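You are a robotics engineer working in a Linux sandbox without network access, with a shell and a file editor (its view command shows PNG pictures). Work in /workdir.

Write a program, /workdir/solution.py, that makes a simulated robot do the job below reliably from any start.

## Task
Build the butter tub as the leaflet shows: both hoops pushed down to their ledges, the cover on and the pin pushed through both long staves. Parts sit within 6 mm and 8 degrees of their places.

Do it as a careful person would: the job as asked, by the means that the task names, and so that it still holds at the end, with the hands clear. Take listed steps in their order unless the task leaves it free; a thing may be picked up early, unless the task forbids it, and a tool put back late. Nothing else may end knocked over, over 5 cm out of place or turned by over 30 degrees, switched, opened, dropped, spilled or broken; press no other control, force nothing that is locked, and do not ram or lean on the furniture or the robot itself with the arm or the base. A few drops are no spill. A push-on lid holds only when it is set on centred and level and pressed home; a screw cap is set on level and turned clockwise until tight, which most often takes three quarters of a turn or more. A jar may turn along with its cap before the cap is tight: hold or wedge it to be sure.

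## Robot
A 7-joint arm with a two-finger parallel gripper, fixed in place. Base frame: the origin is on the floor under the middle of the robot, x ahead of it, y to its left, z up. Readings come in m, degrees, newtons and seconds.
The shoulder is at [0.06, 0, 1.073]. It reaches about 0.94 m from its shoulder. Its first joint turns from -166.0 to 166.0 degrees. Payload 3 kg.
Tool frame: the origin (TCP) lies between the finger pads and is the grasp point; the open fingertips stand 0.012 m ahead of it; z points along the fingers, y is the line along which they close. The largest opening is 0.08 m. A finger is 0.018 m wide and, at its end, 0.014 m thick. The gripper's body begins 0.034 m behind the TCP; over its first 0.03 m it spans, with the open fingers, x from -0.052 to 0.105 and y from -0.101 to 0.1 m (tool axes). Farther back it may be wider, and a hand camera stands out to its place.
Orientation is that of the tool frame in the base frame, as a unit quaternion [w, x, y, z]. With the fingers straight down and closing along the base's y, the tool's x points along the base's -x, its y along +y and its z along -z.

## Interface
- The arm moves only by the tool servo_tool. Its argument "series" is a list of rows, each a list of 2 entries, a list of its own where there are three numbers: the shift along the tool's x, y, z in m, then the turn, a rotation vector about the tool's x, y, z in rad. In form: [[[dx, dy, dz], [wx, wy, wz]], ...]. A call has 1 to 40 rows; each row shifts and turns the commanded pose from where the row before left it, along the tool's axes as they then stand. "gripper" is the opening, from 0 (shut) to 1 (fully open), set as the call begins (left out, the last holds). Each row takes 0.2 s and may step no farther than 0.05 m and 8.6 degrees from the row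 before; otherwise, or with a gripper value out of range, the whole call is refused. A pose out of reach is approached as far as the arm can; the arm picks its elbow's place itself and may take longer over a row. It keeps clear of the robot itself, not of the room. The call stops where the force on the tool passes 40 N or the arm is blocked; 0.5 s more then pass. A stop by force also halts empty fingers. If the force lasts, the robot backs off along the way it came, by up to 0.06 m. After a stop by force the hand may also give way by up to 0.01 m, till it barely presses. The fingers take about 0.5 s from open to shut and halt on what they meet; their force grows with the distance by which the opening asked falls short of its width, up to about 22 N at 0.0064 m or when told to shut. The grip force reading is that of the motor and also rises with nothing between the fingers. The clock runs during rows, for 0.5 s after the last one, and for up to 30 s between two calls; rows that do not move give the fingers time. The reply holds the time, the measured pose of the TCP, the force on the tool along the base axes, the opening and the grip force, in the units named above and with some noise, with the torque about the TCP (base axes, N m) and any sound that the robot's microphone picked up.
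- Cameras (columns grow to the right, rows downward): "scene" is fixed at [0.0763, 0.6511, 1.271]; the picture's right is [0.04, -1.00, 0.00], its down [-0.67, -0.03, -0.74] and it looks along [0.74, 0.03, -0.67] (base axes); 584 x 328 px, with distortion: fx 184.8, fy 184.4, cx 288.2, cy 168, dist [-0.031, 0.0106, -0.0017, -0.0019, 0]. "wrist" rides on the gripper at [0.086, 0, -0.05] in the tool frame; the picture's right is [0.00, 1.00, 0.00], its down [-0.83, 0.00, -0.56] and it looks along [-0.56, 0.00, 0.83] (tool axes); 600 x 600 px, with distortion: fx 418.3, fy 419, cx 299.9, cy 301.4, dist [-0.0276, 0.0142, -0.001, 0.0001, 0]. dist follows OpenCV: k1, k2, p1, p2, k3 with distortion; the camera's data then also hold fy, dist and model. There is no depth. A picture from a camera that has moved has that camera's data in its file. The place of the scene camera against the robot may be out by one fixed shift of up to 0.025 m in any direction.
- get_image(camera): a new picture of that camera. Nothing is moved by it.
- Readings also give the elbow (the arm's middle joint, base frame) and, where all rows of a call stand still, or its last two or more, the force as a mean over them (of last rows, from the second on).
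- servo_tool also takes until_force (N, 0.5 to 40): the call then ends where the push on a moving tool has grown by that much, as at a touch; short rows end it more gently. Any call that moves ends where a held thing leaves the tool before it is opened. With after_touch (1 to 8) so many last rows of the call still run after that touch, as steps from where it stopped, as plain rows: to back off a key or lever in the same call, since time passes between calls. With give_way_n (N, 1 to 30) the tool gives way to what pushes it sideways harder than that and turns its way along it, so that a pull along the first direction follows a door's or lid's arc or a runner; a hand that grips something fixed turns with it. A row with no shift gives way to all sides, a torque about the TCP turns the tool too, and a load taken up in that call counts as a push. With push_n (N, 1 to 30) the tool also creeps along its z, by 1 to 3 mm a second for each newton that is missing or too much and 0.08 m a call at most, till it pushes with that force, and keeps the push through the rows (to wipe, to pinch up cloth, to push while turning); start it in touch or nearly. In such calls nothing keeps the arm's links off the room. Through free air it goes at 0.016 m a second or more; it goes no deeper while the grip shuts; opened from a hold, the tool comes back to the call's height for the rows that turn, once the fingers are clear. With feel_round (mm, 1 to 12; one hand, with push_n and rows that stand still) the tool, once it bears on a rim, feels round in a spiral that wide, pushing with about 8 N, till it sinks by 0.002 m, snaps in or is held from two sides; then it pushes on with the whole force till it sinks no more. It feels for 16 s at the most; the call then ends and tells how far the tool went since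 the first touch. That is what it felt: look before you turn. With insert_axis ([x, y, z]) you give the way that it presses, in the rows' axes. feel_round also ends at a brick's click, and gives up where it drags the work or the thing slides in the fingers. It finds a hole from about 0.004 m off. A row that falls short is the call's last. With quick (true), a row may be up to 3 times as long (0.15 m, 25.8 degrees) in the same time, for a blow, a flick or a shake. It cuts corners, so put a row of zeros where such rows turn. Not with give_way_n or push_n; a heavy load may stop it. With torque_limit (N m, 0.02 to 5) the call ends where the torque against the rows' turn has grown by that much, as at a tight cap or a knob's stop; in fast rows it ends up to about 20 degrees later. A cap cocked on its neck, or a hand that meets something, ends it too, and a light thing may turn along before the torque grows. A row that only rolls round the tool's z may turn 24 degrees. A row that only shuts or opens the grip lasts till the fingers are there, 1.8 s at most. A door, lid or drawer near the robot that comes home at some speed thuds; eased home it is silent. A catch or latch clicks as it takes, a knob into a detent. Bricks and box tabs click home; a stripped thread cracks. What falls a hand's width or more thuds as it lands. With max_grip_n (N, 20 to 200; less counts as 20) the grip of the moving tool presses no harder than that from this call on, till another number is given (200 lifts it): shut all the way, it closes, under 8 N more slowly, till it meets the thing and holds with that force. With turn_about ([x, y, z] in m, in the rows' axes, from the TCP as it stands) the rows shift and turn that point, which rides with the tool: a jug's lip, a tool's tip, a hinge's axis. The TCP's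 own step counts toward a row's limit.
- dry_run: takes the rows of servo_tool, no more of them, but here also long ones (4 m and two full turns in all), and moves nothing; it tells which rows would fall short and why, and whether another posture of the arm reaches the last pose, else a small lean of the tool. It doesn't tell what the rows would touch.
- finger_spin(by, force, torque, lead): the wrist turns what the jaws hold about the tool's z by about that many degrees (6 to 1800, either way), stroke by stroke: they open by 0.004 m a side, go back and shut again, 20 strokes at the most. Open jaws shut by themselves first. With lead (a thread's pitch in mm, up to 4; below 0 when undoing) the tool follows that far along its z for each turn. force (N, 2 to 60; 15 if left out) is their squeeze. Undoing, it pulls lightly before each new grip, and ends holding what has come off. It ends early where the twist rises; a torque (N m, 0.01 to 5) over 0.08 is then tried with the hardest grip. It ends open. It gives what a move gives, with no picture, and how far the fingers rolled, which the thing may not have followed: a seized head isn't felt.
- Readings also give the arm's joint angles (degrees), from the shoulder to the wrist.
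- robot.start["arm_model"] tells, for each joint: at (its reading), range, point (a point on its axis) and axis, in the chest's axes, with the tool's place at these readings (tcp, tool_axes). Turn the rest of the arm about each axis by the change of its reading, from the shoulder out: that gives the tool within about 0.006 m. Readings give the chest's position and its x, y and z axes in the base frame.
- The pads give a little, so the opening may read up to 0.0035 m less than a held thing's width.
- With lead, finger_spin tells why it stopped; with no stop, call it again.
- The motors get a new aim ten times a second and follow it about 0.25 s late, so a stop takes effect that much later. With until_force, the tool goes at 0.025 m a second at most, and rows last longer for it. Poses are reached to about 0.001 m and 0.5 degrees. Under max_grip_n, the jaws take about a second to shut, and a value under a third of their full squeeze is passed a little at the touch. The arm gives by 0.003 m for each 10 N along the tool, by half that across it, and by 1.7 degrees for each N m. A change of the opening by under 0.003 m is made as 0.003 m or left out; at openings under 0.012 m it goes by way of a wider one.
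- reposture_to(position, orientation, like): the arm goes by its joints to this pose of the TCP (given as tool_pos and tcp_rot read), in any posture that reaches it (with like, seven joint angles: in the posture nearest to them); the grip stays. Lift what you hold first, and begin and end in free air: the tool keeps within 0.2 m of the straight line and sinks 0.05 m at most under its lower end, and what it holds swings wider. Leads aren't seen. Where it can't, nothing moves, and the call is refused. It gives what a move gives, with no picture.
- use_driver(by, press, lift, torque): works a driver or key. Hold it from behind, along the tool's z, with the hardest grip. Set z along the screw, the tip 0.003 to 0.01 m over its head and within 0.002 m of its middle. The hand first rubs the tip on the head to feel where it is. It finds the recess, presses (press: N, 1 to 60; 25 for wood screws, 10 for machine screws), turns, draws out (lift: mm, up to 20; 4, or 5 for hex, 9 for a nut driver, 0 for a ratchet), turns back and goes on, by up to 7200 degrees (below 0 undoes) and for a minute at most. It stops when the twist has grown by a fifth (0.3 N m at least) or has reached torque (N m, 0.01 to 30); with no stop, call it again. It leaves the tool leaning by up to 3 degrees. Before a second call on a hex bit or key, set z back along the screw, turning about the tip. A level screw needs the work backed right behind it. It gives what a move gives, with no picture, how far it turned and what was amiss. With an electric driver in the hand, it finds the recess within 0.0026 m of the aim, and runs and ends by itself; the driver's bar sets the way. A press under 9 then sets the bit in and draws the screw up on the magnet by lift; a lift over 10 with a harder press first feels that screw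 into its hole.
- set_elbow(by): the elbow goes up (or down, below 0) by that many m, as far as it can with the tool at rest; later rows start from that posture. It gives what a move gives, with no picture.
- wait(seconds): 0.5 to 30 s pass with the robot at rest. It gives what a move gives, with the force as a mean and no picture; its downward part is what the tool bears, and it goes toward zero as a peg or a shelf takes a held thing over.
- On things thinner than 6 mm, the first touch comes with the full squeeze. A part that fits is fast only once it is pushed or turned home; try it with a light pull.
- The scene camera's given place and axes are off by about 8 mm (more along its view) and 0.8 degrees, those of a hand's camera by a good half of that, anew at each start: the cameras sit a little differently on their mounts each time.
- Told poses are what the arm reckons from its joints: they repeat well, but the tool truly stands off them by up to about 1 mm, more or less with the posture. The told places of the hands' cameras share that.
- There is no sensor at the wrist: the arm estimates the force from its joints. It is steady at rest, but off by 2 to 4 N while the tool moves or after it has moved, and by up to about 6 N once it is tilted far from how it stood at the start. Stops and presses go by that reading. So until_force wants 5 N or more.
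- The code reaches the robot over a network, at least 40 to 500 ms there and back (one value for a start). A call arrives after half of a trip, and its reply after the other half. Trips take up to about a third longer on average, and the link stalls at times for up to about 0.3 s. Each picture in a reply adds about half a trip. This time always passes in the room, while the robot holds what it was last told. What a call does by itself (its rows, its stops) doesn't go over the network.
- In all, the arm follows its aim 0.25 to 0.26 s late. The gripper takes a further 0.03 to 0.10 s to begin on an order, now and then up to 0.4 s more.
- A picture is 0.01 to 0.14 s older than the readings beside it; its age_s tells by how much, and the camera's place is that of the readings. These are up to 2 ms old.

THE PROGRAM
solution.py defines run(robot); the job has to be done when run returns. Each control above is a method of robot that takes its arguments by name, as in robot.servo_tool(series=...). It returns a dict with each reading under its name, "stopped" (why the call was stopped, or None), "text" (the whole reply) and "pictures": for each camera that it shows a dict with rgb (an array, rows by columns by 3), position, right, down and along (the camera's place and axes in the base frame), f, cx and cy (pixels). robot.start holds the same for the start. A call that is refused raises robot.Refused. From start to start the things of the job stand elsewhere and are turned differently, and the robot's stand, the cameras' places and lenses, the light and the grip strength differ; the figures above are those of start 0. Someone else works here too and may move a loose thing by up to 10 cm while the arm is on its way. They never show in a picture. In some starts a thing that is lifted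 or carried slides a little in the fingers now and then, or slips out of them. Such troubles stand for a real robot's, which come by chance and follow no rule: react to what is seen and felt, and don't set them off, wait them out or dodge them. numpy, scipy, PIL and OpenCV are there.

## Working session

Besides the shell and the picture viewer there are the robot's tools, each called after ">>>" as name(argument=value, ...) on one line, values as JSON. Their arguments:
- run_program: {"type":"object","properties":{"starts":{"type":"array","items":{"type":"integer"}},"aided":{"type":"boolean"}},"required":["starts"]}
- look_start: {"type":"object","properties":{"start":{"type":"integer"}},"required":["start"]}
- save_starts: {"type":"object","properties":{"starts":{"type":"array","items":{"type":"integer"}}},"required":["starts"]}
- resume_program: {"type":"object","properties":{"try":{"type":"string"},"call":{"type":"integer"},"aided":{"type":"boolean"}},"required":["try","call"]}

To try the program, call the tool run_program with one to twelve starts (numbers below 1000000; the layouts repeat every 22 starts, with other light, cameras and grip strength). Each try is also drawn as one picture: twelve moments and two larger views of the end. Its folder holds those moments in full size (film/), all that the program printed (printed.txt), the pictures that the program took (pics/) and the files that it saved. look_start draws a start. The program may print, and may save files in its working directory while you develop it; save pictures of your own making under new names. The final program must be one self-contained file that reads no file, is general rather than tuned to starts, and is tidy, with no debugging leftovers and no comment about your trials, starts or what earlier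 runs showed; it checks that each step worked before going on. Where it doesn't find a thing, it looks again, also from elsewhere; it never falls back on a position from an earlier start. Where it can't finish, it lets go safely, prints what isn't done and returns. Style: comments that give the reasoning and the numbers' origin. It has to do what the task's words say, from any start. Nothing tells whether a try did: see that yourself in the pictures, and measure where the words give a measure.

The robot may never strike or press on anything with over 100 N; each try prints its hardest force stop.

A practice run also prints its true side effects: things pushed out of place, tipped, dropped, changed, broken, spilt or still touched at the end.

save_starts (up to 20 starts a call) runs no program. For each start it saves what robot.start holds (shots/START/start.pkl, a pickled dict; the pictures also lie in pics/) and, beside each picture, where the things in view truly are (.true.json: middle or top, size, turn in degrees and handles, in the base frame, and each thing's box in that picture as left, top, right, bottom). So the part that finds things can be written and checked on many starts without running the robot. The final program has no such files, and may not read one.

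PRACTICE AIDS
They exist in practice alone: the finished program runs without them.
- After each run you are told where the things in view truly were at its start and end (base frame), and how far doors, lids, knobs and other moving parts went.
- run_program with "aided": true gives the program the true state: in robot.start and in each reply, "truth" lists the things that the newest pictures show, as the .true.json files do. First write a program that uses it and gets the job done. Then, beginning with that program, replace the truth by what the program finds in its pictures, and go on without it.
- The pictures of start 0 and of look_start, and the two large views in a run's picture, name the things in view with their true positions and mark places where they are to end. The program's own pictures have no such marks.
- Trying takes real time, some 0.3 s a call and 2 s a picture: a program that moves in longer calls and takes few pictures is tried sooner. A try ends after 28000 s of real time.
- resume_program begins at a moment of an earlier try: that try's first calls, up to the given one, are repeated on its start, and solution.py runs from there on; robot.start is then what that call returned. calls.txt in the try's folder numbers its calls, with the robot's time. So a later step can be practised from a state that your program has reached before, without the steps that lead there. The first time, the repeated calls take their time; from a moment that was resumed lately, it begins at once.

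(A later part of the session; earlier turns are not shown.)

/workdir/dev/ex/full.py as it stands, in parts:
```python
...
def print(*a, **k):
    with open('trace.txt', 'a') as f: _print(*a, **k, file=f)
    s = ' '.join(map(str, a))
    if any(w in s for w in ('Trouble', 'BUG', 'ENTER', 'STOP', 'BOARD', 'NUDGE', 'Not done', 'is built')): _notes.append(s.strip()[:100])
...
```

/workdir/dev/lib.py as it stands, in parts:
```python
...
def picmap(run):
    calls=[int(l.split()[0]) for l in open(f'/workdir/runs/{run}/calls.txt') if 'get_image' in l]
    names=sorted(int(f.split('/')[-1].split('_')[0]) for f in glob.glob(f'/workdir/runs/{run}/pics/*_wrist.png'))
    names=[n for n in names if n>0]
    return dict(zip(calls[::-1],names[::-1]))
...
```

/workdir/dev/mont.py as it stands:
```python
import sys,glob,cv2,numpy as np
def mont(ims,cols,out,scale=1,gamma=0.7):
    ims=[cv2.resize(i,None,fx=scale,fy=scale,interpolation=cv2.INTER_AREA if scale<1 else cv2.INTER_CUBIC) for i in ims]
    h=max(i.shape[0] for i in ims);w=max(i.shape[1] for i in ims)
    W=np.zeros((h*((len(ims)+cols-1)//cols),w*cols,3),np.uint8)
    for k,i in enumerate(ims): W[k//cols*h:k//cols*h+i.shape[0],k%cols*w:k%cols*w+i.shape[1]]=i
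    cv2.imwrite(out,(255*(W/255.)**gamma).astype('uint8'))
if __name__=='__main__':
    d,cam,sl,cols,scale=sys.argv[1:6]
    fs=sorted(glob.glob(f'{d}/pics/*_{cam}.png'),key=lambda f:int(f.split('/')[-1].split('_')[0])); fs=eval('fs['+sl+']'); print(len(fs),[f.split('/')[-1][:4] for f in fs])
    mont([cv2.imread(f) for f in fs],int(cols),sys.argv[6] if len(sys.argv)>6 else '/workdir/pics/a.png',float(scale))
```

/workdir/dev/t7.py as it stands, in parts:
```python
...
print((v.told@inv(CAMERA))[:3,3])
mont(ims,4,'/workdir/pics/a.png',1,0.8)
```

>>> run_program(starts=[321,322,323,346,325,326,327,328,329,330,331,332])

```text
start 321: the program ran to its end; ended at 1517 s after 982 calls; force stops 0; side effects: none; picture: runs/061_start321/film.png
truly, at the start (base frame, m): long stave middle [0.439, -0.161, 0.759], turned -45.0 degrees; short stave middle [0.366, -0.287, 0.792], turned -28.0 degrees; short stave middle [0.572, -0.311, 0.74], turned 10.0 degrees; short stave middle [0.322, -0.418, 0.765], turned 63.0 degrees; short stave middle [0.487, -0.347, 0.755], turned 122.0 degrees; long stave middle [0.518, -0.426, 0.737], turned -68.0 degrees; short stave middle [0.187, -0.434, 0.736], turned -9.0 degrees; short stave middle [0.508, -0.083, 0.782], turned -119.0 degrees; short stave middle [0.562, -0.14, 0.734], turned -143.0 degrees; short stave middle [0.633, -0.225, 0.737], turned 94.0 degrees; light hoop middle [0.187, -0.649, 0.738], turned -116.0 degrees; dark hoop middle [-0.008, -0.559, 0.738], turned 92.0 degrees; tub cover middle [0.02, -0.831, 0.746], turned -44.0 degrees; locking pin middle [0.186, -0.365, 0.747], turned -135.0 degrees; stave board middle [0.255, -0.453, 0.736], turned -135.0 degrees; tub bottom middle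 [0.29, -0.488, 0.744], turned -135.0 degrees
truly, at the end (base frame, m): long stave middle [0.248, -0.532, 0.825], turned -135.0 degrees; short stave middle [0.235, -0.46, 0.797], turned 153.0 degrees; short stave middle [0.351, -0.478, 0.797], turned 9.0 degrees; short stave middle [0.3, -0.427, 0.797], turned 81.0 degrees; long stave middle [0.334, -0.444, 0.825], turned 45.0 degrees; short stave middle [0.262, -0.433, 0.797], turned 117.0 degrees; light hoop middle [0.291, -0.487, 0.797], turned 171.0 degrees; dark hoop middle [0.292, -0.487, 0.84], turned -163.0 degrees; tub cover middle [0.291, -0.487, 0.869], turned 45.0 degrees; locking pin middle [0.287, -0.49, 0.892], turned -134.0 degrees; tub bottom middle [0.29, -0.488, 0.744], turned -135.0 degrees; stave board middle [0.255, -0.453, 0.736], turned -135.0 degrees; butter tub leaflet middle [0.367, -0.777, 0.853], turned -131.0 degrees
The tub is built.

start 322: the program ran to its end; ended at 1478 s after 1049 calls; force stops 0; side effects: none; picture: runs/061_start322/film.png
truly, at the start (base frame, m): long stave middle [0.326, 0.494, 0.765], turned 45.0 degrees; short stave middle [0.107, 0.79, 0.726], turned 22.0 degrees; short stave middle [0.259, 0.407, 0.759], turned -90.0 degrees; short stave middle [0.122, 0.619, 0.747], turned -84.0 degrees; short stave middle [0.112, 0.694, 0.732], turned -90.0 degrees; long stave middle [0.194, 0.441, 0.759], turned 47.0 degrees; short stave middle [0.187, 0.49, 0.759], turned -166.0 degrees; short stave middle [0.027, 0.604, 0.729], turned -44.0 degrees; short stave middle [0.238, 0.741, 0.736], turned 76.0 degrees; short stave middle [0.31, 0.635, 0.736], turned -171.0 degrees; light hoop middle [0.594, 0.29, 0.738], turned -45.0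 degrees; dark hoop middle [0.513, 0.116, 0.738], turned -16.0 degrees; tub cover middle [0.766, 0.147, 0.746], turned 28.0 degrees; locking pin middle [0.33, 0.292, 0.747], turned -45.0 degrees; stave board middle [0.417, 0.361, 0.736], turned -45.0 degrees; tub bottom middle [0.452, 0.396, 0.744], turned -45.0 degrees
truly, at the end (base frame, m): long stave middle [0.408, 0.441, 0.825], turned 135.0 degrees; short stave middle [0.441, 0.458, 0.797], turned 99.0 degrees; short stave middle [0.479, 0.452, 0.797], turned 63.0 degrees; short stave middle [0.39, 0.407, 0.797], turned 171.0 degrees; long stave middle [0.494, 0.354, 0.825], turned -45.0 degrees; short stave middle [0.423, 0.343, 0.797], turned -117.0 degrees; short stave middle [0.396, 0.37, 0.797], turned -153.0 degrees; light hoop middle [0.45, 0.398, 0.797], turned -30.0 degrees; dark hoop middle [0.45, 0.399, 0.84], turned 0.0 degrees; tub cover middle [0.451, 0.398, 0.869], turned -45.0 degrees; locking pin middle [0.454, 0.395, 0.892], turned -45.0 degrees; tub bottom middle [0.451, 0.397, 0.744], turned -45.0 degrees; stave board middle [0.417, 0.361, 0.736], turned -45.0 degrees
Trouble: the fingers did not get hold of the short stave.
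Trouble: the short stave was not where it had been seen.
Trouble: the short stave was not where it had been seen.
The tub is built.

start 323: the program ran to its end; ended at 1893 s after 1305 calls; force stops 1, the hardest at 40 N; side effects: none; picture: runs/061_start323/film.png
truly, at the start (base frame, m): long stave middle [0.268, 0.763, 0.731], turned -85.0 degrees; short stave middle [0.559, 0.182, 0.736], turned 51.0 degrees; short stave middle [0.149, 0.638, 0.735], turned 8.0 degrees; short stave middle [0.605, 0.456, 0.736], turned 5.0 degrees; short stave middle [0.5, 0.55, 0.736], turned 122.0 degrees; long stave middle [0.352, 0.462, 0.735], turned 12.0 degrees; short stave middle [0.25, 0.734, 0.741], turned 78.0 degrees; short stave middle [0.229, 0.544, 0.756], turned -126.0 degrees; short stave middle [0.129, 0.584, 0.755], turned 137.0 degrees; short stave middle [0.183, 0.58, 0.756], turned -36.0 degrees; light hoop middle [0.665, 0.29, 0.738], turned -45.0 degrees; dark hoop middle [0.649, 0.055, 0.738], turned 152.0 degrees; tub cover middle [0.855, 0.103, 0.744], turned 162.0 degrees; locking pin middle [0.401, 0.292, 0.747], turned -45.0 degrees; tub bottom middle [0.523, 0.396, 0.744], turned -45.0 degrees; stave board middle [0.488, 0.361, 0.736], turned -45.0 degrees
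truly, at the end (base frame, m): long stave middle [0.567, 0.352, 0.825], turned -45.0 degrees; short stave middle [0.463, 0.406, 0.798], turned 171.0 degrees; short stave middle [0.496, 0.341, 0.797], turned -117.0 degrees; long stave middle [0.481, 0.44, 0.825], turned 135.0 degrees; short stave middle [0.469, 0.368, 0.797], turned -153.0 degrees; short stave middle [0.515, 0.457, 0.798], turned 99.0 degrees; light hoop middle [0.525, 0.397, 0.797], turned -75.0 degrees; dark hoop middle [0.525, 0.397, 0.84], turned 2.0 degrees; tub cover middle [0.526, 0.396, 0.869], turned -45.0 degrees; locking pin middle [0.528, 0.392, 0.892], turned -45.0 degrees; tub bottom middle [0.524, 0.396, 0.744], turned -45.0 degrees; stave board middle [0.488, 0.361, 0.736], turned -45.0 degrees; butter tub leaflet middle [0.858, 0.454, 0.853], turned -40.0 degrees
Trouble: the short stave was not where it had been seen.
Trouble: the long stave was not where it had been seen.
Trouble: the long stave slipped out of the fingers.
Trouble: the long stave was not where it had been seen.
Trouble: held as it is, the short stave cannot be put there.
The tub is built.

start 346: the program ran to its end; ended at 2278 s after 1274 calls; force stops 1, the hardest at 40 N; side effects: none; picture: runs/061_start346/film.png
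truly, at the start (base frame, m): long stave middle [0.205, 0.741, 0.735], turned 92.0 degrees; short stave middle [0.162, 0.563, 0.751], turned -150.0 degrees; short stave middle [0.295, 0.506, 0.757], turned -135.0 degrees; short stave middle [0.405, 0.286, 0.736], turned 91.0 degrees; short stave middle [0.346, 0.446, 0.792], turned 102.0 degrees; long stave middle [0.014, 0.623, 0.733], turned -51.0 degrees; short stave middle [0.3, 0.764, 0.741], turned -12.0 degrees; short stave middle [0.031, 0.585, 0.735], turned -63.0 degrees; short stave middle [0.018, 0.667, 0.734], turned 122.0 degrees; short stave middle [0.315, 0.679, 0.736], turned -139.0 degrees; light hoop middle [0.594, 0.29, 0.738], turned -45.0 degrees; dark hoop middle [0.561, 0.088, 0.738], turned 125.0 degrees; tub cover middle [0.759, 0.154, 0.746], turned 156.0 degrees; locking pin middle [0.33, 0.292, 0.747], turned -45.0 degrees; stave board middle [0.417, 0.361, 0.736], turned -45.0 degrees; tub bottom middle [0.452, 0.396, 0.744], turned -45.0 degrees
truly, at the end (base frame, m): long stave middle [0.485, 0.349, 0.825], turned -44.0 degrees; short stave middle [0.431, 0.451, 0.797], turned 100.0 degrees; short stave middle [0.496, 0.42, 0.797], turned 28.0 degrees; long stave middle [0.397, 0.433, 0.825], turned 136.0 degrees; short stave middle [0.381, 0.399, 0.797], turned 172.0 degrees; short stave middle [0.387, 0.362, 0.797], turned -152.0 degrees; short stave middle [0.469, 0.446, 0.797], turned 64.0 degrees; short stave middle [0.415, 0.335, 0.797], turned -116.0 degrees; light hoop middle [0.441, 0.392, 0.797], turned 107.0 degrees; dark hoop middle [0.441, 0.392, 0.84], turned 127.0 degrees; tub cover middle [0.441, 0.392, 0.869], turned 136.0 degrees; locking pin middle [0.443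, 0.388, 0.892], turned -44.0 degrees; tub bottom middle [0.442, 0.391, 0.744], turned -44.0 degrees; stave board middle [0.407, 0.355, 0.736], turned -44.0 degrees; butter tub leaflet middle [0.755, 0.498, 0.853], turned -33.0 degrees
Trouble: the long stave slipped out of the fingers.
Trouble: seen closely, the short stave cannot be taken as planned.
Trouble: the arm did not get there: stopped in row 2: the force on the tool passed its limit at 40 N (the readings are from after the stop); the commanded pose is now the measured one.
Trouble: the short stave does not go in.
Trouble: held as it is, the short stave cannot be put there.
Trouble: held as it is, the short stave cannot be put there.
Trouble: held as it is, the short stave cannot be put there.
Trouble: seen closely, the short stave cannot be taken as planned.
Trouble: the arm did not get there: None.
Trouble: the short stave slipped out of the fingers.
The tub is built.

start 325: the program ran to its end; ended at 1590 s after 1076 calls; force stops 0; side effects: none; picture: runs/061_start325/film.png
truly, at the start (base frame, m): long stave middle [0.166, 0.539, 0.774], turned 116.0 degrees; short stave middle [0.295, 0.378, 0.759], turned -128.0 degrees; short stave middle [0.171, 0.69, 0.73], turned -30.0 degrees; short stave middle [0.229, 0.489, 0.755], turned 45.0 degrees; short stave middle [0.329, 0.72, 0.727], turned 134.0 degrees; long stave middle [0.231, 0.742, 0.735], turned 135.0 degrees; short stave middle [0.383, 0.397, 0.736], turned 94.0 degrees; short stave middle [0.059, 0.587, 0.728], turned -35.0 degrees; short stave middle [0.131, 0.533, 0.759], turned 44.0 degrees; short stave middle [0.327, 0.624, 0.737], turned 149.0 degrees; light hoop middle [0.676, 0.273, 0.738], turned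 44.0 degrees; dark hoop middle [0.564, 0.09, 0.738], turned -36.0 degrees; tub cover middle [0.788, 0.048, 0.746], turned 175.0 degrees; locking pin middle [0.428, 0.227, 0.738], turned 127.0 degrees; tub bottom middle [0.488, 0.361, 0.744], turned -45.0 degrees; stave board middle [0.453, 0.325, 0.736], turned -45.0 degrees
truly, at the end (base frame, m): long stave middle [0.532, 0.318, 0.825], turned -45.0 degrees; short stave middle [0.428, 0.371, 0.797], turned 171.0 degrees; short stave middle [0.461, 0.306, 0.798], turned -117.0 degrees; long stave middle [0.445, 0.404, 0.825], turned 135.0 degrees; short stave middle [0.478, 0.422, 0.797], turned 99.0 degrees; short stave middle [0.434, 0.333, 0.798], turned -152.0 degrees; light hoop middle [0.489, 0.362, 0.797], turned -46.0 degrees; dark hoop middle [0.489, 0.362, 0.84], turned -5.0 degrees; tub cover middle [0.488, 0.362, 0.869], turned -45.0 degrees; locking pin middle [0.493, 0.355, 0.892], turned -45.0 degrees; tub bottom middle [0.488, 0.361, 0.744], turned -45.0 degrees; stave board middle [0.452, 0.325, 0.736], turned -45.0 degrees
Trouble: the short stave was not where it had been seen.
Trouble: seen closely, the short stave cannot be taken as planned.
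The tub is built.

start 326: the program ran to its end; ended at 1999 s after 1280 calls; force stops 0; side effects: none; picture: runs/061_start326/film.png
truly, at the start (base frame, m): long stave middle [0.138, 0.756, 0.736], turned -121.0 degrees; short stave middle [0.413, 0.662, 0.747], turned -94.0 degrees; short stave middle [0.353, 0.773, 0.737], turned 125.0 degrees; short stave middle [0.446, 0.688, 0.736], turned 86.0 degrees; short stave middle [0.119, 0.69, 0.731], turned -59.0 degrees; long stave middle [0.208, 0.84, 0.733], turned 135.0 degrees; short stave middle [0.14, 0.8, 0.727], turned -105.0 degrees; short stave middle [0.308, 0.697, 0.759], turned -130.0 degrees; short stave middle [0.237, 0.655, 0.737], turned 135.0 degrees; short stave middle [0.362, 0.534, 0.736], turned 75.0 degrees; light hoop middle [0.665, 0.361, 0.738], turned -45.0 degrees; dark hoop middle [0.714, 0.105, 0.738], turned 44.0 degrees; tub cover middle [0.827, 0.213, 0.746], turned 59.0 degrees; locking pin middle [0.482, 0.341, 0.738], turned 133.0 degrees; stave board middle [0.488, 0.431, 0.736], turned -45.0 degrees
truly, at the end (base frame, m): long stave middle [0.566, 0.424, 0.825], turned -45.0 degrees; short stave middle [0.462, 0.477, 0.797], turned 171.0 degrees; short stave middle [0.551, 0.522, 0.797], turned 63.0 degrees; long stave middle [0.48, 0.511, 0.825], turned 135.0 degrees; short stave middle [0.514, 0.528, 0.797], turned 99.0 degrees; short stave middle [0.468, 0.439, 0.797], turned -153.0 degrees; short stave middle [0.495, 0.413, 0.797], turned -117.0 degrees; light hoop middle [0.524, 0.468, 0.797], turned 105.0 degrees; dark hoop middle [0.523, 0.468, 0.84], turned 74.0 degrees; tub cover middle [0.523, 0.468, 0.869], turned 135.0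 degrees; locking pin middle [0.527, 0.464, 0.892], turned -45.0 degrees; tub bottom middle [0.523, 0.467, 0.744], turned -45.0 degrees; stave board middle [0.488, 0.432, 0.736], turned -45.0 degrees
Trouble: seen closely, the short stave cannot be taken as planned.
Trouble: the short stave was not where it had been seen.
The tub is built.

start 327: the program ran to its end; ended at 2319 s after 1488 calls; force stops 0; side effects: none; picture: runs/061_start327/film.png
truly, at the start (base frame, m): long stave middle [0.185, 0.774, 0.734], turned -102.0 degrees; short stave middle [0.212, 0.445, 0.792], turned -47.0 degrees; short stave middle [0.154, 0.606, 0.746], turned 16.0 degrees; short stave middle [0.42, 0.235, 0.736], turned -169.0 degrees; short stave middle [0.192, 0.479, 0.758], turned -9.0 degrees; long stave middle [0.115, 0.632, 0.735], turned -164.0 degrees; short stave middle [0.335, 0.374, 0.736], turned -115.0 degrees; short stave middle [0.306, 0.684, 0.736], turned -161.0 degrees; short stave middle [0.235, 0.626, 0.759], turned -143.0 degrees; short stave middle [0.329, 0.502, 0.792], turned 105.0 degrees; light hoop middle [0.51, 0.289, 0.738], turned 51.0 degrees; dark hoop middle [0.614, 0.1, 0.738], turned 46.0 degrees; tub cover middle [0.73, 0.218, 0.746], turned -97.0 degrees; locking pin middle [0.294, 0.328, 0.747], turned -45.0 degrees; stave board middle [0.382, 0.396, 0.736], turned -45.0 degrees
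truly, at the end (base frame, m): long stave middle [0.376, 0.478, 0.825], turned 132.0 degrees; short stave middle [0.411, 0.493, 0.797], turned 96.0 degrees; short stave middle [0.386, 0.379, 0.798], turned -120.0 degrees; short stave middle [0.357, 0.446, 0.797], turned 168.0 degrees; long stave middle [0.458, 0.387, 0.825], turned -48.0 degrees; short stave middle [0.36, 0.408, 0.798], turned -156.0 degrees; short stave middle [0.448, 0.485, 0.797], turned 60.0 degrees; light hoop middle [0.416, 0.433, 0.797], turned 108.0 degrees; dark hoop middle [0.417, 0.434, 0.84], turned 45.0 degrees; tub cover middle [0.417, 0.433, 0.869], turned 132.0 degrees; locking pin middle [0.419, 0.428, 0.892], turned -48.0 degrees; tub bottom middle [0.417, 0.432, 0.744], turned -48.0 degrees; stave board middle [0.382, 0.397, 0.736], turned -45.0 degrees
Trouble: the long stave was not where it had been seen.
Trouble: the long stave was not where it had been seen.
Trouble: the short stave slipped out of the fingers.
Trouble: the short stave slipped out of the fingers.
Trouble: the short stave slipped out of the fingers.
The tub is built.

start 328: the program ran to its end; ended at 1676 s after 978 calls; force stops 0; side effects: none; picture: runs/061_start328/film.png
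truly, at the start (base frame, m): long stave middle [0.092, 0.757, 0.729], turned 2.0 degrees; short stave middle [0.363, 0.332, 0.792], turned -72.0 degrees; short stave middle [0.331, 0.426, 0.792], turned 119.0 degrees; short stave middle [0.185, 0.579, 0.792], turned -58.0 degrees; short stave middle [0.072, 0.649, 0.735], turned 135.0 degrees; long stave middle [-0.037, 0.55, 0.727], turned -134.0 degrees; short stave middle [0.154, 0.759, 0.734], turned 157.0 degrees; short stave middle [0.27, 0.678, 0.736], turned 88.0 degrees; short stave middle [0.255, 0.505, 0.737], turned 136.0 degrees; short stave middle [0.305, 0.378, 0.792], turned 79.0 degrees; light hoop middle [0.594, 0.29, 0.738], turned -45.0 degrees; dark hoop middle [0.67, 0.013, 0.738], turned 96.0 degrees; tub cover middle [0.803, 0.129, 0.745], turned -50.0 degrees; locking pin middle [0.33, 0.292, 0.747], turned -45.0 degrees
truly, at the end (base frame, m): long stave middle [0.409, 0.438, 0.825], turned 135.0 degrees; short stave middle [0.48, 0.45, 0.797], turned 63.0 degrees; short stave middle [0.443, 0.456, 0.797], turned 99.0 degrees; short stave middle [0.507, 0.423, 0.797], turned 27.0 degrees; short stave middle [0.392, 0.404, 0.797], turned 171.0 degrees; long stave middle [0.496, 0.351, 0.825], turned -45.0 degrees; short stave middle [0.424, 0.34, 0.797], turned -117.0 degrees; short stave middle [0.398, 0.367, 0.797], turned -153.0 degrees; light hoop middle [0.453, 0.395, 0.797], turned -14.0 degrees; dark hoop middle [0.453, 0.396, 0.84], turned 128.0 degrees; tub cover middle [0.453, 0.394, 0.869], turned -45.0 degrees; locking pin middle [0.456, 0.389, 0.892], turned -45.0 degrees; tub bottom middle [0.452, 0.395, 0.744], turned -45.0 degrees; stave board middle [0.417, 0.361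, 0.736], turned -45.0 degrees; butter tub leaflet middle [0.778, 0.438, 0.853], turned -45.0 degrees
The tub is built.

start 329: the program ran to its end; ended at 1920 s after 1174 calls; force stops 0; side effects: none; picture: runs/061_start329/film.png
truly, at the start (base frame, m): long stave middle [0.254, 0.633, 0.759], turned -42.0 degrees; short stave middle [0.428, 0.266, 0.736], turned -96.0 degrees; short stave middle [0.44, 0.611, 0.742], turned 54.0 degrees; short stave middle [0.462, 0.509, 0.736], turned 107.0 degrees; short stave middle [0.059, 0.566, 0.782], turned -75.0 degrees; long stave middle [0.404, 0.603, 0.734], turned -126.0 degrees; short stave middle [0.345, 0.385, 0.736], turned -123.0 degrees; short stave middle [0.412, 0.429, 0.792], turned 109.0 degrees; short stave middle [0.301, 0.498, 0.756], turned -135.0 degrees; short stave middle [0.206, 0.681, 0.736], turned -99.0 degrees; light hoop middle [0.555, 0.185, 0.738], turned 42.0 degrees; dark hoop middle [0.674, -0.044, 0.738], turned 69.0 degrees; tub cover middle [0.805, 0.119, 0.746], turned 154.0 degrees; locking pin middle [0.365, 0.257, 0.747], turned -45.0 degrees
truly, at the end (base frame, m): long stave middle [0.53, 0.317, 0.825], turned -45.0 degrees; short stave middle [0.432, 0.333, 0.797], turned -153.0 degrees; short stave middle [0.478, 0.422, 0.797], turned 99.0 degrees; long stave middle [0.444, 0.404, 0.825], turned 135.0 degrees; short stave middle [0.459, 0.306, 0.797], turned -117.0 degrees; short stave middle [0.515, 0.416, 0.797], turned 63.0 degrees; short stave middle [0.427, 0.371, 0.797], turned 171.0 degrees; light hoop middle [0.487, 0.362, 0.797], turned 69.0 degrees; dark hoop middle [0.488, 0.362, 0.84], turned 84.0 degrees; tub cover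 middle [0.488, 0.361, 0.869], turned 135.0 degrees; locking pin middle [0.49, 0.356, 0.892], turned -45.0 degrees; tub bottom middle [0.487, 0.361, 0.744], turned -45.0 degrees; stave board middle [0.453, 0.325, 0.736], turned -45.0 degrees; butter tub leaflet middle [0.801, 0.465, 0.853], turned -46.0 degrees
Trouble: seen closely, the short stave cannot be taken as planned.
Trouble: the long stave seems to have moved.
Trouble: the long stave was not where it had been seen.
Trouble: seen closely, the short stave cannot be taken as planned.
The tub is built.

start 330: the program ran to its end; ended at 1687 s after 1085 calls; force stops 0; side effects: none; picture: runs/061_start330/film.png
truly, at the start (base frame, m): long stave middle [0.381, 0.594, 0.734], turned 12.0 degrees; short stave middle [0.177, 0.463, 0.731], turned -53.0 degrees; short stave middle [0.421, 0.486, 0.754], turned -147.0 degrees; short stave middle [0.349, 0.367, 0.753], turned -148.0 degrees; short stave middle [0.483, 0.135, 0.746], turned 120.0 degrees; long stave middle [0.245, 0.66, 0.727], turned -30.0 degrees; short stave middle [0.477, 0.227, 0.736], turned 48.0 degrees; short stave middle [0.402, 0.523, 0.792], turned -112.0 degrees; short stave middle [0.457, 0.205, 0.753], turned 139.0 degrees; short stave middle [0.5, 0.316, 0.792], turned -115.0 degrees; light hoop middle [0.735, 0.149, 0.738], turned -45.0 degrees; dark hoop middle [0.756, -0.138, 0.738], turned -125.0 degrees; tub cover middle [0.897, 0.043, 0.746], turned -67.0 degrees; locking pin middle [0.575, 0.455, 0.733], turned -128.0 degrees; stave board middle [0.559, 0.219, 0.736], turned -45.0 degrees; tub bottom middle [0.594, 0.255, 0.744], turned -45.0 degrees
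truly, at the end (base frame, m): long stave middle [0.551, 0.298, 0.825], turned 135.0 degrees; short stave middle [0.566, 0.2, 0.797], turned -117.0 degrees; short stave middle [0.533, 0.264, 0.797], turned 171.0 degrees; short stave middle [0.604, 0.194, 0.797], turned -81.0 degrees; short stave middle [0.539, 0.227, 0.797], turned -153.0 degrees; long stave middle [0.637, 0.211, 0.825], turned -45.0 degrees; light hoop middle [0.595, 0.255, 0.797], turned 1.0 degrees; dark hoop middle [0.595, 0.256, 0.84], turned 70.0 degrees; tub cover middle [0.595, 0.255, 0.869], turned 135.0 degrees; locking pin middle [0.598, 0.251, 0.892], turned -45.0 degrees; tub bottom middle [0.594, 0.255, 0.744], turned -45.0 degrees; stave board middle [0.559, 0.219, 0.736], turned -45.0 degrees; butter tub leaflet middle [0.854, 0.368, 0.853], turned -44.0 degrees
Trouble: the short stave was not where it had been seen.
The tub is built.

start 331: the program ran to its end; ended at 1756 s after 1233 calls; force stops 1, the hardest at 40 N; side effects: none; picture: runs/061_start331/film.png
truly, at the start (base frame, m): long stave middle [0.029, 0.752, 0.725], turned -12.0 degrees; short stave middle [0.191, 0.496, 0.736], turned -82.0 degrees; short stave middle [-0.018, 0.654, 0.753], turned 100.0 degrees; short stave middle [0.234, 0.662, 0.736], turned -149.0 degrees; short stave middle [0.089, 0.553, 0.775], turned -16.0 degrees; long stave middle [0.183, 0.736, 0.735], turned -94.0 degrees; short stave middle [0.056, 0.596, 0.784], turned 10.0 degrees; short stave middle [0.012, 0.56, 0.794], turned -45.0 degrees; short stave middle [-0.099, 0.668, 0.732], turned 135.0 degrees; short stave middle [0.271, 0.613, 0.792], turned -123.0 degrees; light hoop middle [0.516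, 0.314, 0.738], turned -51.0 degrees; dark hoop middle [0.484, 0.103, 0.738], turned -45.0 degrees; tub cover middle [0.612, 0.202, 0.746], turned -45.0 degrees; locking pin middle [0.276, 0.266, 0.737], turned 83.0 degrees
truly, at the end (base frame, m): long stave middle [0.303, 0.475, 0.825], turned 135.0 degrees; short stave middle [0.285, 0.441, 0.797], turned 171.0 degrees; short stave middle [0.318, 0.377, 0.797], turned -117.0 degrees; long stave middle [0.389, 0.389, 0.825], turned -45.0 degrees; short stave middle [0.336, 0.493, 0.797], turned 99.0 degrees; short stave middle [0.291, 0.404, 0.797], turned -153.0 degrees; short stave middle [0.374, 0.487, 0.797], turned 63.0 degrees; light hoop middle [0.346, 0.433, 0.797], turned -26.0 degrees; dark hoop middle [0.345, 0.433, 0.84], turned -30.0 degrees; tub cover middle [0.346, 0.433, 0.869], turned -45.0 degrees; locking pin middle [0.347, 0.429, 0.892], turned -45.0 degrees; tub bottom middle [0.346, 0.432, 0.744], turned -45.0 degrees; stave board middle [0.311, 0.396, 0.736], turned -45.0 degrees; butter tub leaflet middle [0.661, 0.533, 0.853], turned -35.0 degrees
Trouble: the short stave was not where it had been seen.
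The tub is built.

start 332: the program ran to its end; ended at 1943 s after 1191 calls; force stops 0; side effects: none; picture: runs/061_start332/film.png
truly, at the start (base frame, m): long stave middle [0.191, 0.665, 0.82], turned -45.0 degrees; short stave middle [0.363, 0.591, 0.736], turned 84.0 degrees; short stave middle [0.046, 0.61, 0.732], turned -37.0 degrees; short stave middle [0.265, 0.449, 0.756], turned 45.0 degrees; short stave middle [0.165, 0.686, 0.792], turned -34.0 degrees; long stave middle [0.13, 0.641, 0.734], turned -6.0 degrees; short stave middle [0.269, 0.724, 0.736], turned -104.0 degrees; short stave middle [0.213, 0.554, 0.792], turned -88.0 degrees; short stave middle [0.209, 0.723, 0.792], turned 76.0 degrees; short stave middle [0.305, 0.478, 0.754], turned 58.0 degrees; light hoop middle [0.571, 0.25, 0.738], turned -22.0 degrees; dark hoop middle [0.617, 0.008, 0.738], turned 95.0 degrees; tub cover middle [0.784, 0.115, 0.746], turned 91.0 degrees; locking pin middle [0.33, 0.292, 0.747], turned -45.0 degrees
truly, at the end (base frame, m): long stave middle [0.496, 0.352, 0.825], turned -46.0 degrees; short stave middle [0.425, 0.341, 0.797], turned -117.0 degrees; short stave middle [0.481, 0.451, 0.798], turned 63.0 degrees; long stave middle [0.409, 0.439, 0.825], turned 135.0 degrees; short stave middle [0.398, 0.368, 0.797], turned -153.0 degrees; short stave middle [0.443, 0.457, 0.798], turned 99.0 degrees; short stave middle [0.392, 0.405, 0.797], turned 171.0 degrees; light hoop middle [0.453, 0.396, 0.797], turned 23.0 degrees; dark hoop middle [0.453, 0.397, 0.84], turned 126.0 degrees; tub cover middle [0.453, 0.396, 0.869], turned -45.0 degrees; locking pin middle [0.457, 0.393, 0.892], turned -45.0 degrees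; tub bottom middle [0.453, 0.396, 0.744], turned -45.0 degrees; stave board middle [0.417, 0.361, 0.736], turned -45.0 degrees; butter tub leaflet middle [0.771, 0.527, 0.853], turned -43.0 degrees
Trouble: the long stave was not where it had been seen.
Trouble: no long stave can be taken.
Trouble: the short stave was not where it had been seen.
Trouble: the short stave slipped out of the fingers.
The tub is built.
```

```bash
cd /workdir/dev; ls ../runs/061_start321/film | tail -5; cat > t8.py <<'EOF'
from lib import *
ims=[]
for s in (321,322,323,346,325,326,327,328,329,330,331,332):
    run=f'061_start{s}'; m=picmap(run); cs=sorted(m)
    im=cv2.imread(f'/workdir/runs/{run}/pics/{m[cs[-2]]:03d}_wrist.png'); cv2.putText(im,str(s),(5,40),0,1.3,(0,0,255),3); ims.append(im)
mont(ims,4,'/workdir/pics/a.png',1,0.8)
EOF
python t8.py; grep -c "slipped out" ../runs/061_start*/printed.txt; python -c "
import cv2; print(cv2.imread('/workdir/runs/061_start346/film.png').shape)"
```

```text
07_763s.png
08_892s.png
09_1100s.png
10_1289s.png
11_1517s.png
../runs/061_start321/printed.txt:0
../runs/061_start322/printed.txt:0
../runs/061_start323/printed.txt:1
../runs/061_start325/printed.txt:0
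../runs/061_start326/printed.txt:0
../runs/061_start327/printed.txt:3
../runs/061_start328/printed.txt:0
../runs/061_start329/printed.txt:0
../runs/061_start330/printed.txt:0
../runs/061_start331/printed.txt:0
../runs/061_start332/printed.txt:1
../runs/061_start346/printed.txt:2
(1000, 1280, 3)
```

View /workdir/pics/a.png

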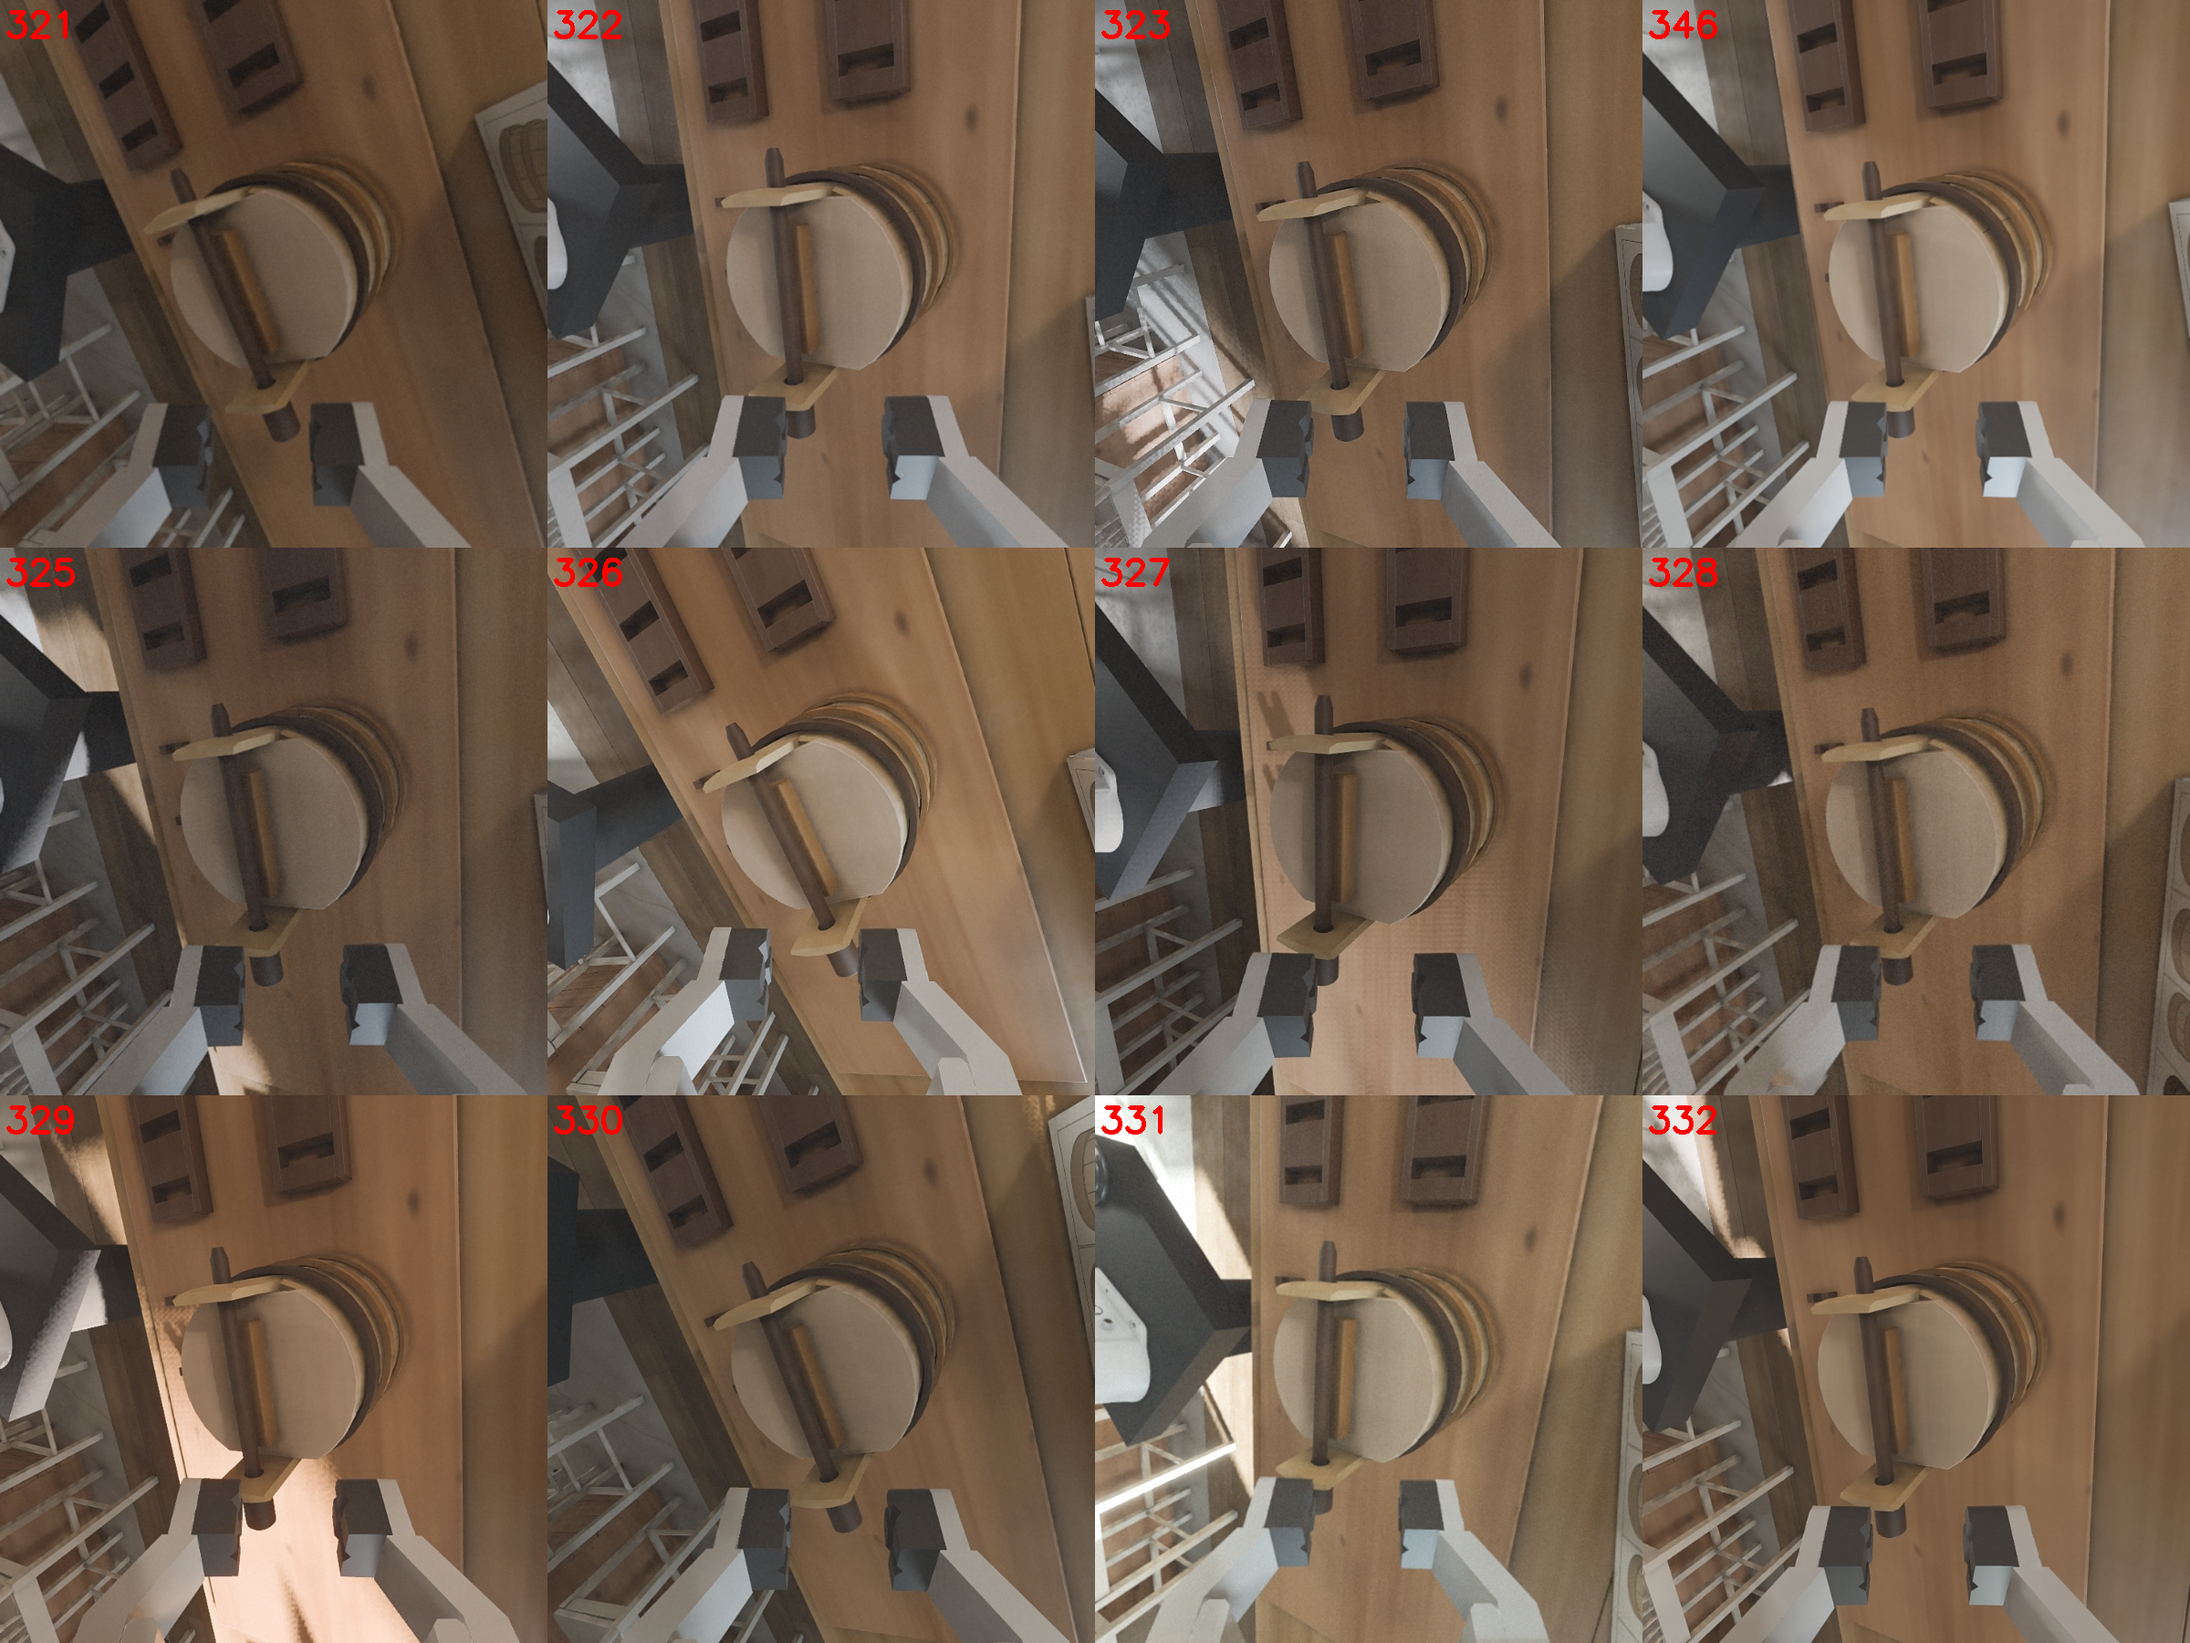

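View /workdir/runs/061_start346/film.png

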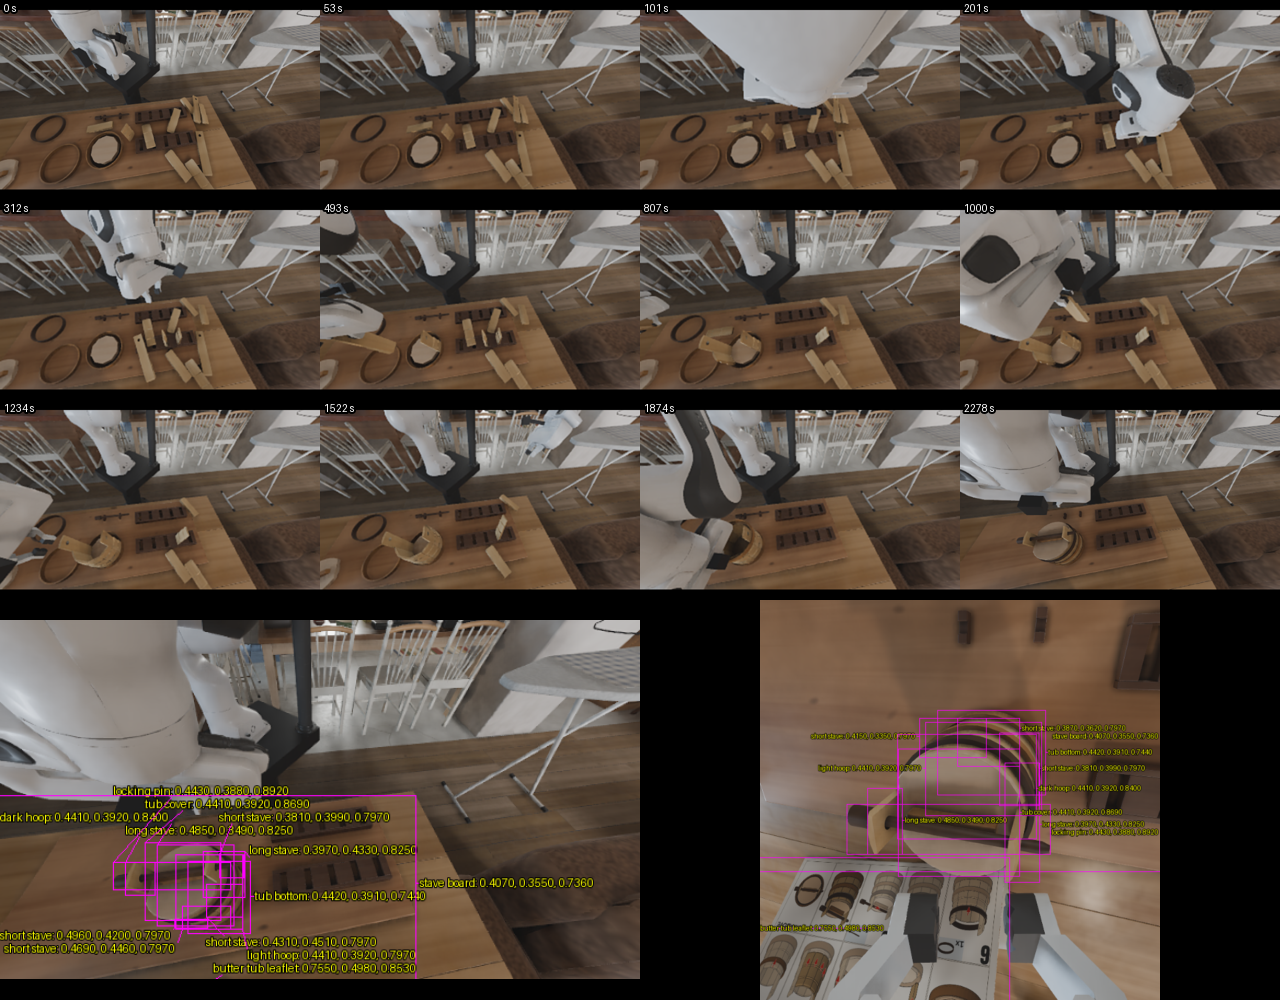

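```bash
cd /workdir; grep -n "^PIN\b\|^PIN =\|PIN_\|HOLE_" solution.py | head -30; grep -n -A14 "^def pin_shape\|^def make_pin\|^PIN = " solution.py | head -60; grep -n -A45 "def push_pin\|def thread\|def drive" solution.py | head -120; grep -n -A28 "^def final_places" solution.py
```

```text
290:            rim = outline(circle(HOLE_RADIUS / MM, 12), 0, inward=True)
291:            edges.append(carried(pose(axes((sign, 0, 0), UP), (x * MM, 0, HOLE_HEIGHT)), rim))
390:HOLE_HEIGHT, HOLE_RADIUS = 0.158, 0.0062
1885:        holes = apply(self.tub.T, HOLE_HEIGHT * UP)
2457:        near, far = on_long_staves(8, 0, HOLE_HEIGHT / MM)
2509:        ends = apply(T, [(0, 0, 0), (0, 0, 0.145)]) - (GROOVE_FLOOR + HOLE_HEIGHT) * UP
351:def pin_shape():
352-    """Origin: the tip. z runs to the head."""
353-    profile = ((3, 0), (5, 5), (5, 145), (9.9, 145.01), (9.9, 171.5))
354-    return Shape("pin", [loft([at_height(circle(r, 20), z) for r, z in profile])],
355-                 [box((-5, 5), (-5, 5), (0, 145)), box((-9.5, 9.5), (-9.5, 9.5), (145, 171.5))],
356-                 [box((-3.3, 3.3), (-3.3, 3.3), (1, 146)), box((-6.8, 6.8), (-6.8, 6.8), (145.5, 171))])
357-
358-
359-def bottom_shape(rim):
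360-    """Origin: middle of the underside. x points at one of the ten flats of the floor."""
361-    floor = circle(53.1 / np.cos(np.pi / 10), 10, np.pi / 10)
362-    edges = [outline(floor, 26), outline(circle(74.5), 28), outline(circle(71.05), 28, inward=True)]
363-    return Shape("tub bottom", edges if rim else edges[:1],
364-                 np.concatenate([ring_boxes(71, 74.5, (0, 28)), disc_boxes(54.5, (0, 26))]),
365-                 np.concatenate([ring_boxes(71.3, 73.3, (0, 27)), disc_boxes(52.3, (0, 25))]), step=0.008)
2446:def final_places(scene, shape):
2447-    """Where a hoop, the cover or the pin is let go.
2448-
2449-    The tub slides before the arm feels a level push, so their way in is watched.
2450-    """
2451-    def on_long_staves(*point):
2452-        return [apply(inv(scene.tub.T) @ scene.built[k].T, np.array(point) * MM) for k in (0, 5)]
2453-
2454-    if shape is PIN:
2455-        # Along the line between the two holes, till the head is 1.5 mm from the stave. The tip meets them
2456-        # 143 and 27 mm before that. The hand looks just past each, so that a miss hardly moves the tub.
2457-        near, far = on_long_staves(8, 0, HOLE_HEIGHT / MM)
2458-        back = unit(near - far)
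2459-        way = [d * MM * back for d in (11, 21, 40, 85, 125, 137, 158)]
2460-        return [Place(scene.tub, pose(axes(back, -UP), near - 0.1435 * back), way,
2461-                      name=shape, slack=3 * MM, beyond=0, watched=True, hidden=0.06)]
2462-    shorts = np.mean([apply(inv(scene.tub.T) @ scene.built[k].T, SHORT.height * UP) for k in range(10)], 0) * [1, 1, 0]
2463-    tops = on_long_staves(0, 0, LONG.height / MM)
2464-    R = axes(UP, tops[0] - tops[1])
2465-    if shape is COVER:
2466-        # From above, its flats would catch on the long staves, which leave them under 1 mm. So it comes from
2467-        # the side, 6 mm over the short staves, where its round rim leads it in. The flats meet the long staves
2468-        # 51 mm before the middle. In a hand that leans by 30 degrees, too little of it shows to steer it there.
2469-        over = (np.mean(on_long_staves(0, 0, 143), 0) - shorts) * [1, 1, 0] + 0.014 * UP
2470-        ways = [[over + R @ (0, side * y * MM, z * MM) for y, z in ((0, 0), (42, 0), (68, 0), (68, 30))]
2471-                for side in (-1, 1)]
2472-        return [Place(scene.tub, pose(R, shorts + HOME[COVER] * UP), way, name=shape, slack=3 * MM, beyond=7 * MM,
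2473-                      force=15, watched=True, lean=24 * DEG) for way in ways]
2474-    # A hoop is led over the short staves till the inner finger is about to meet them.
```

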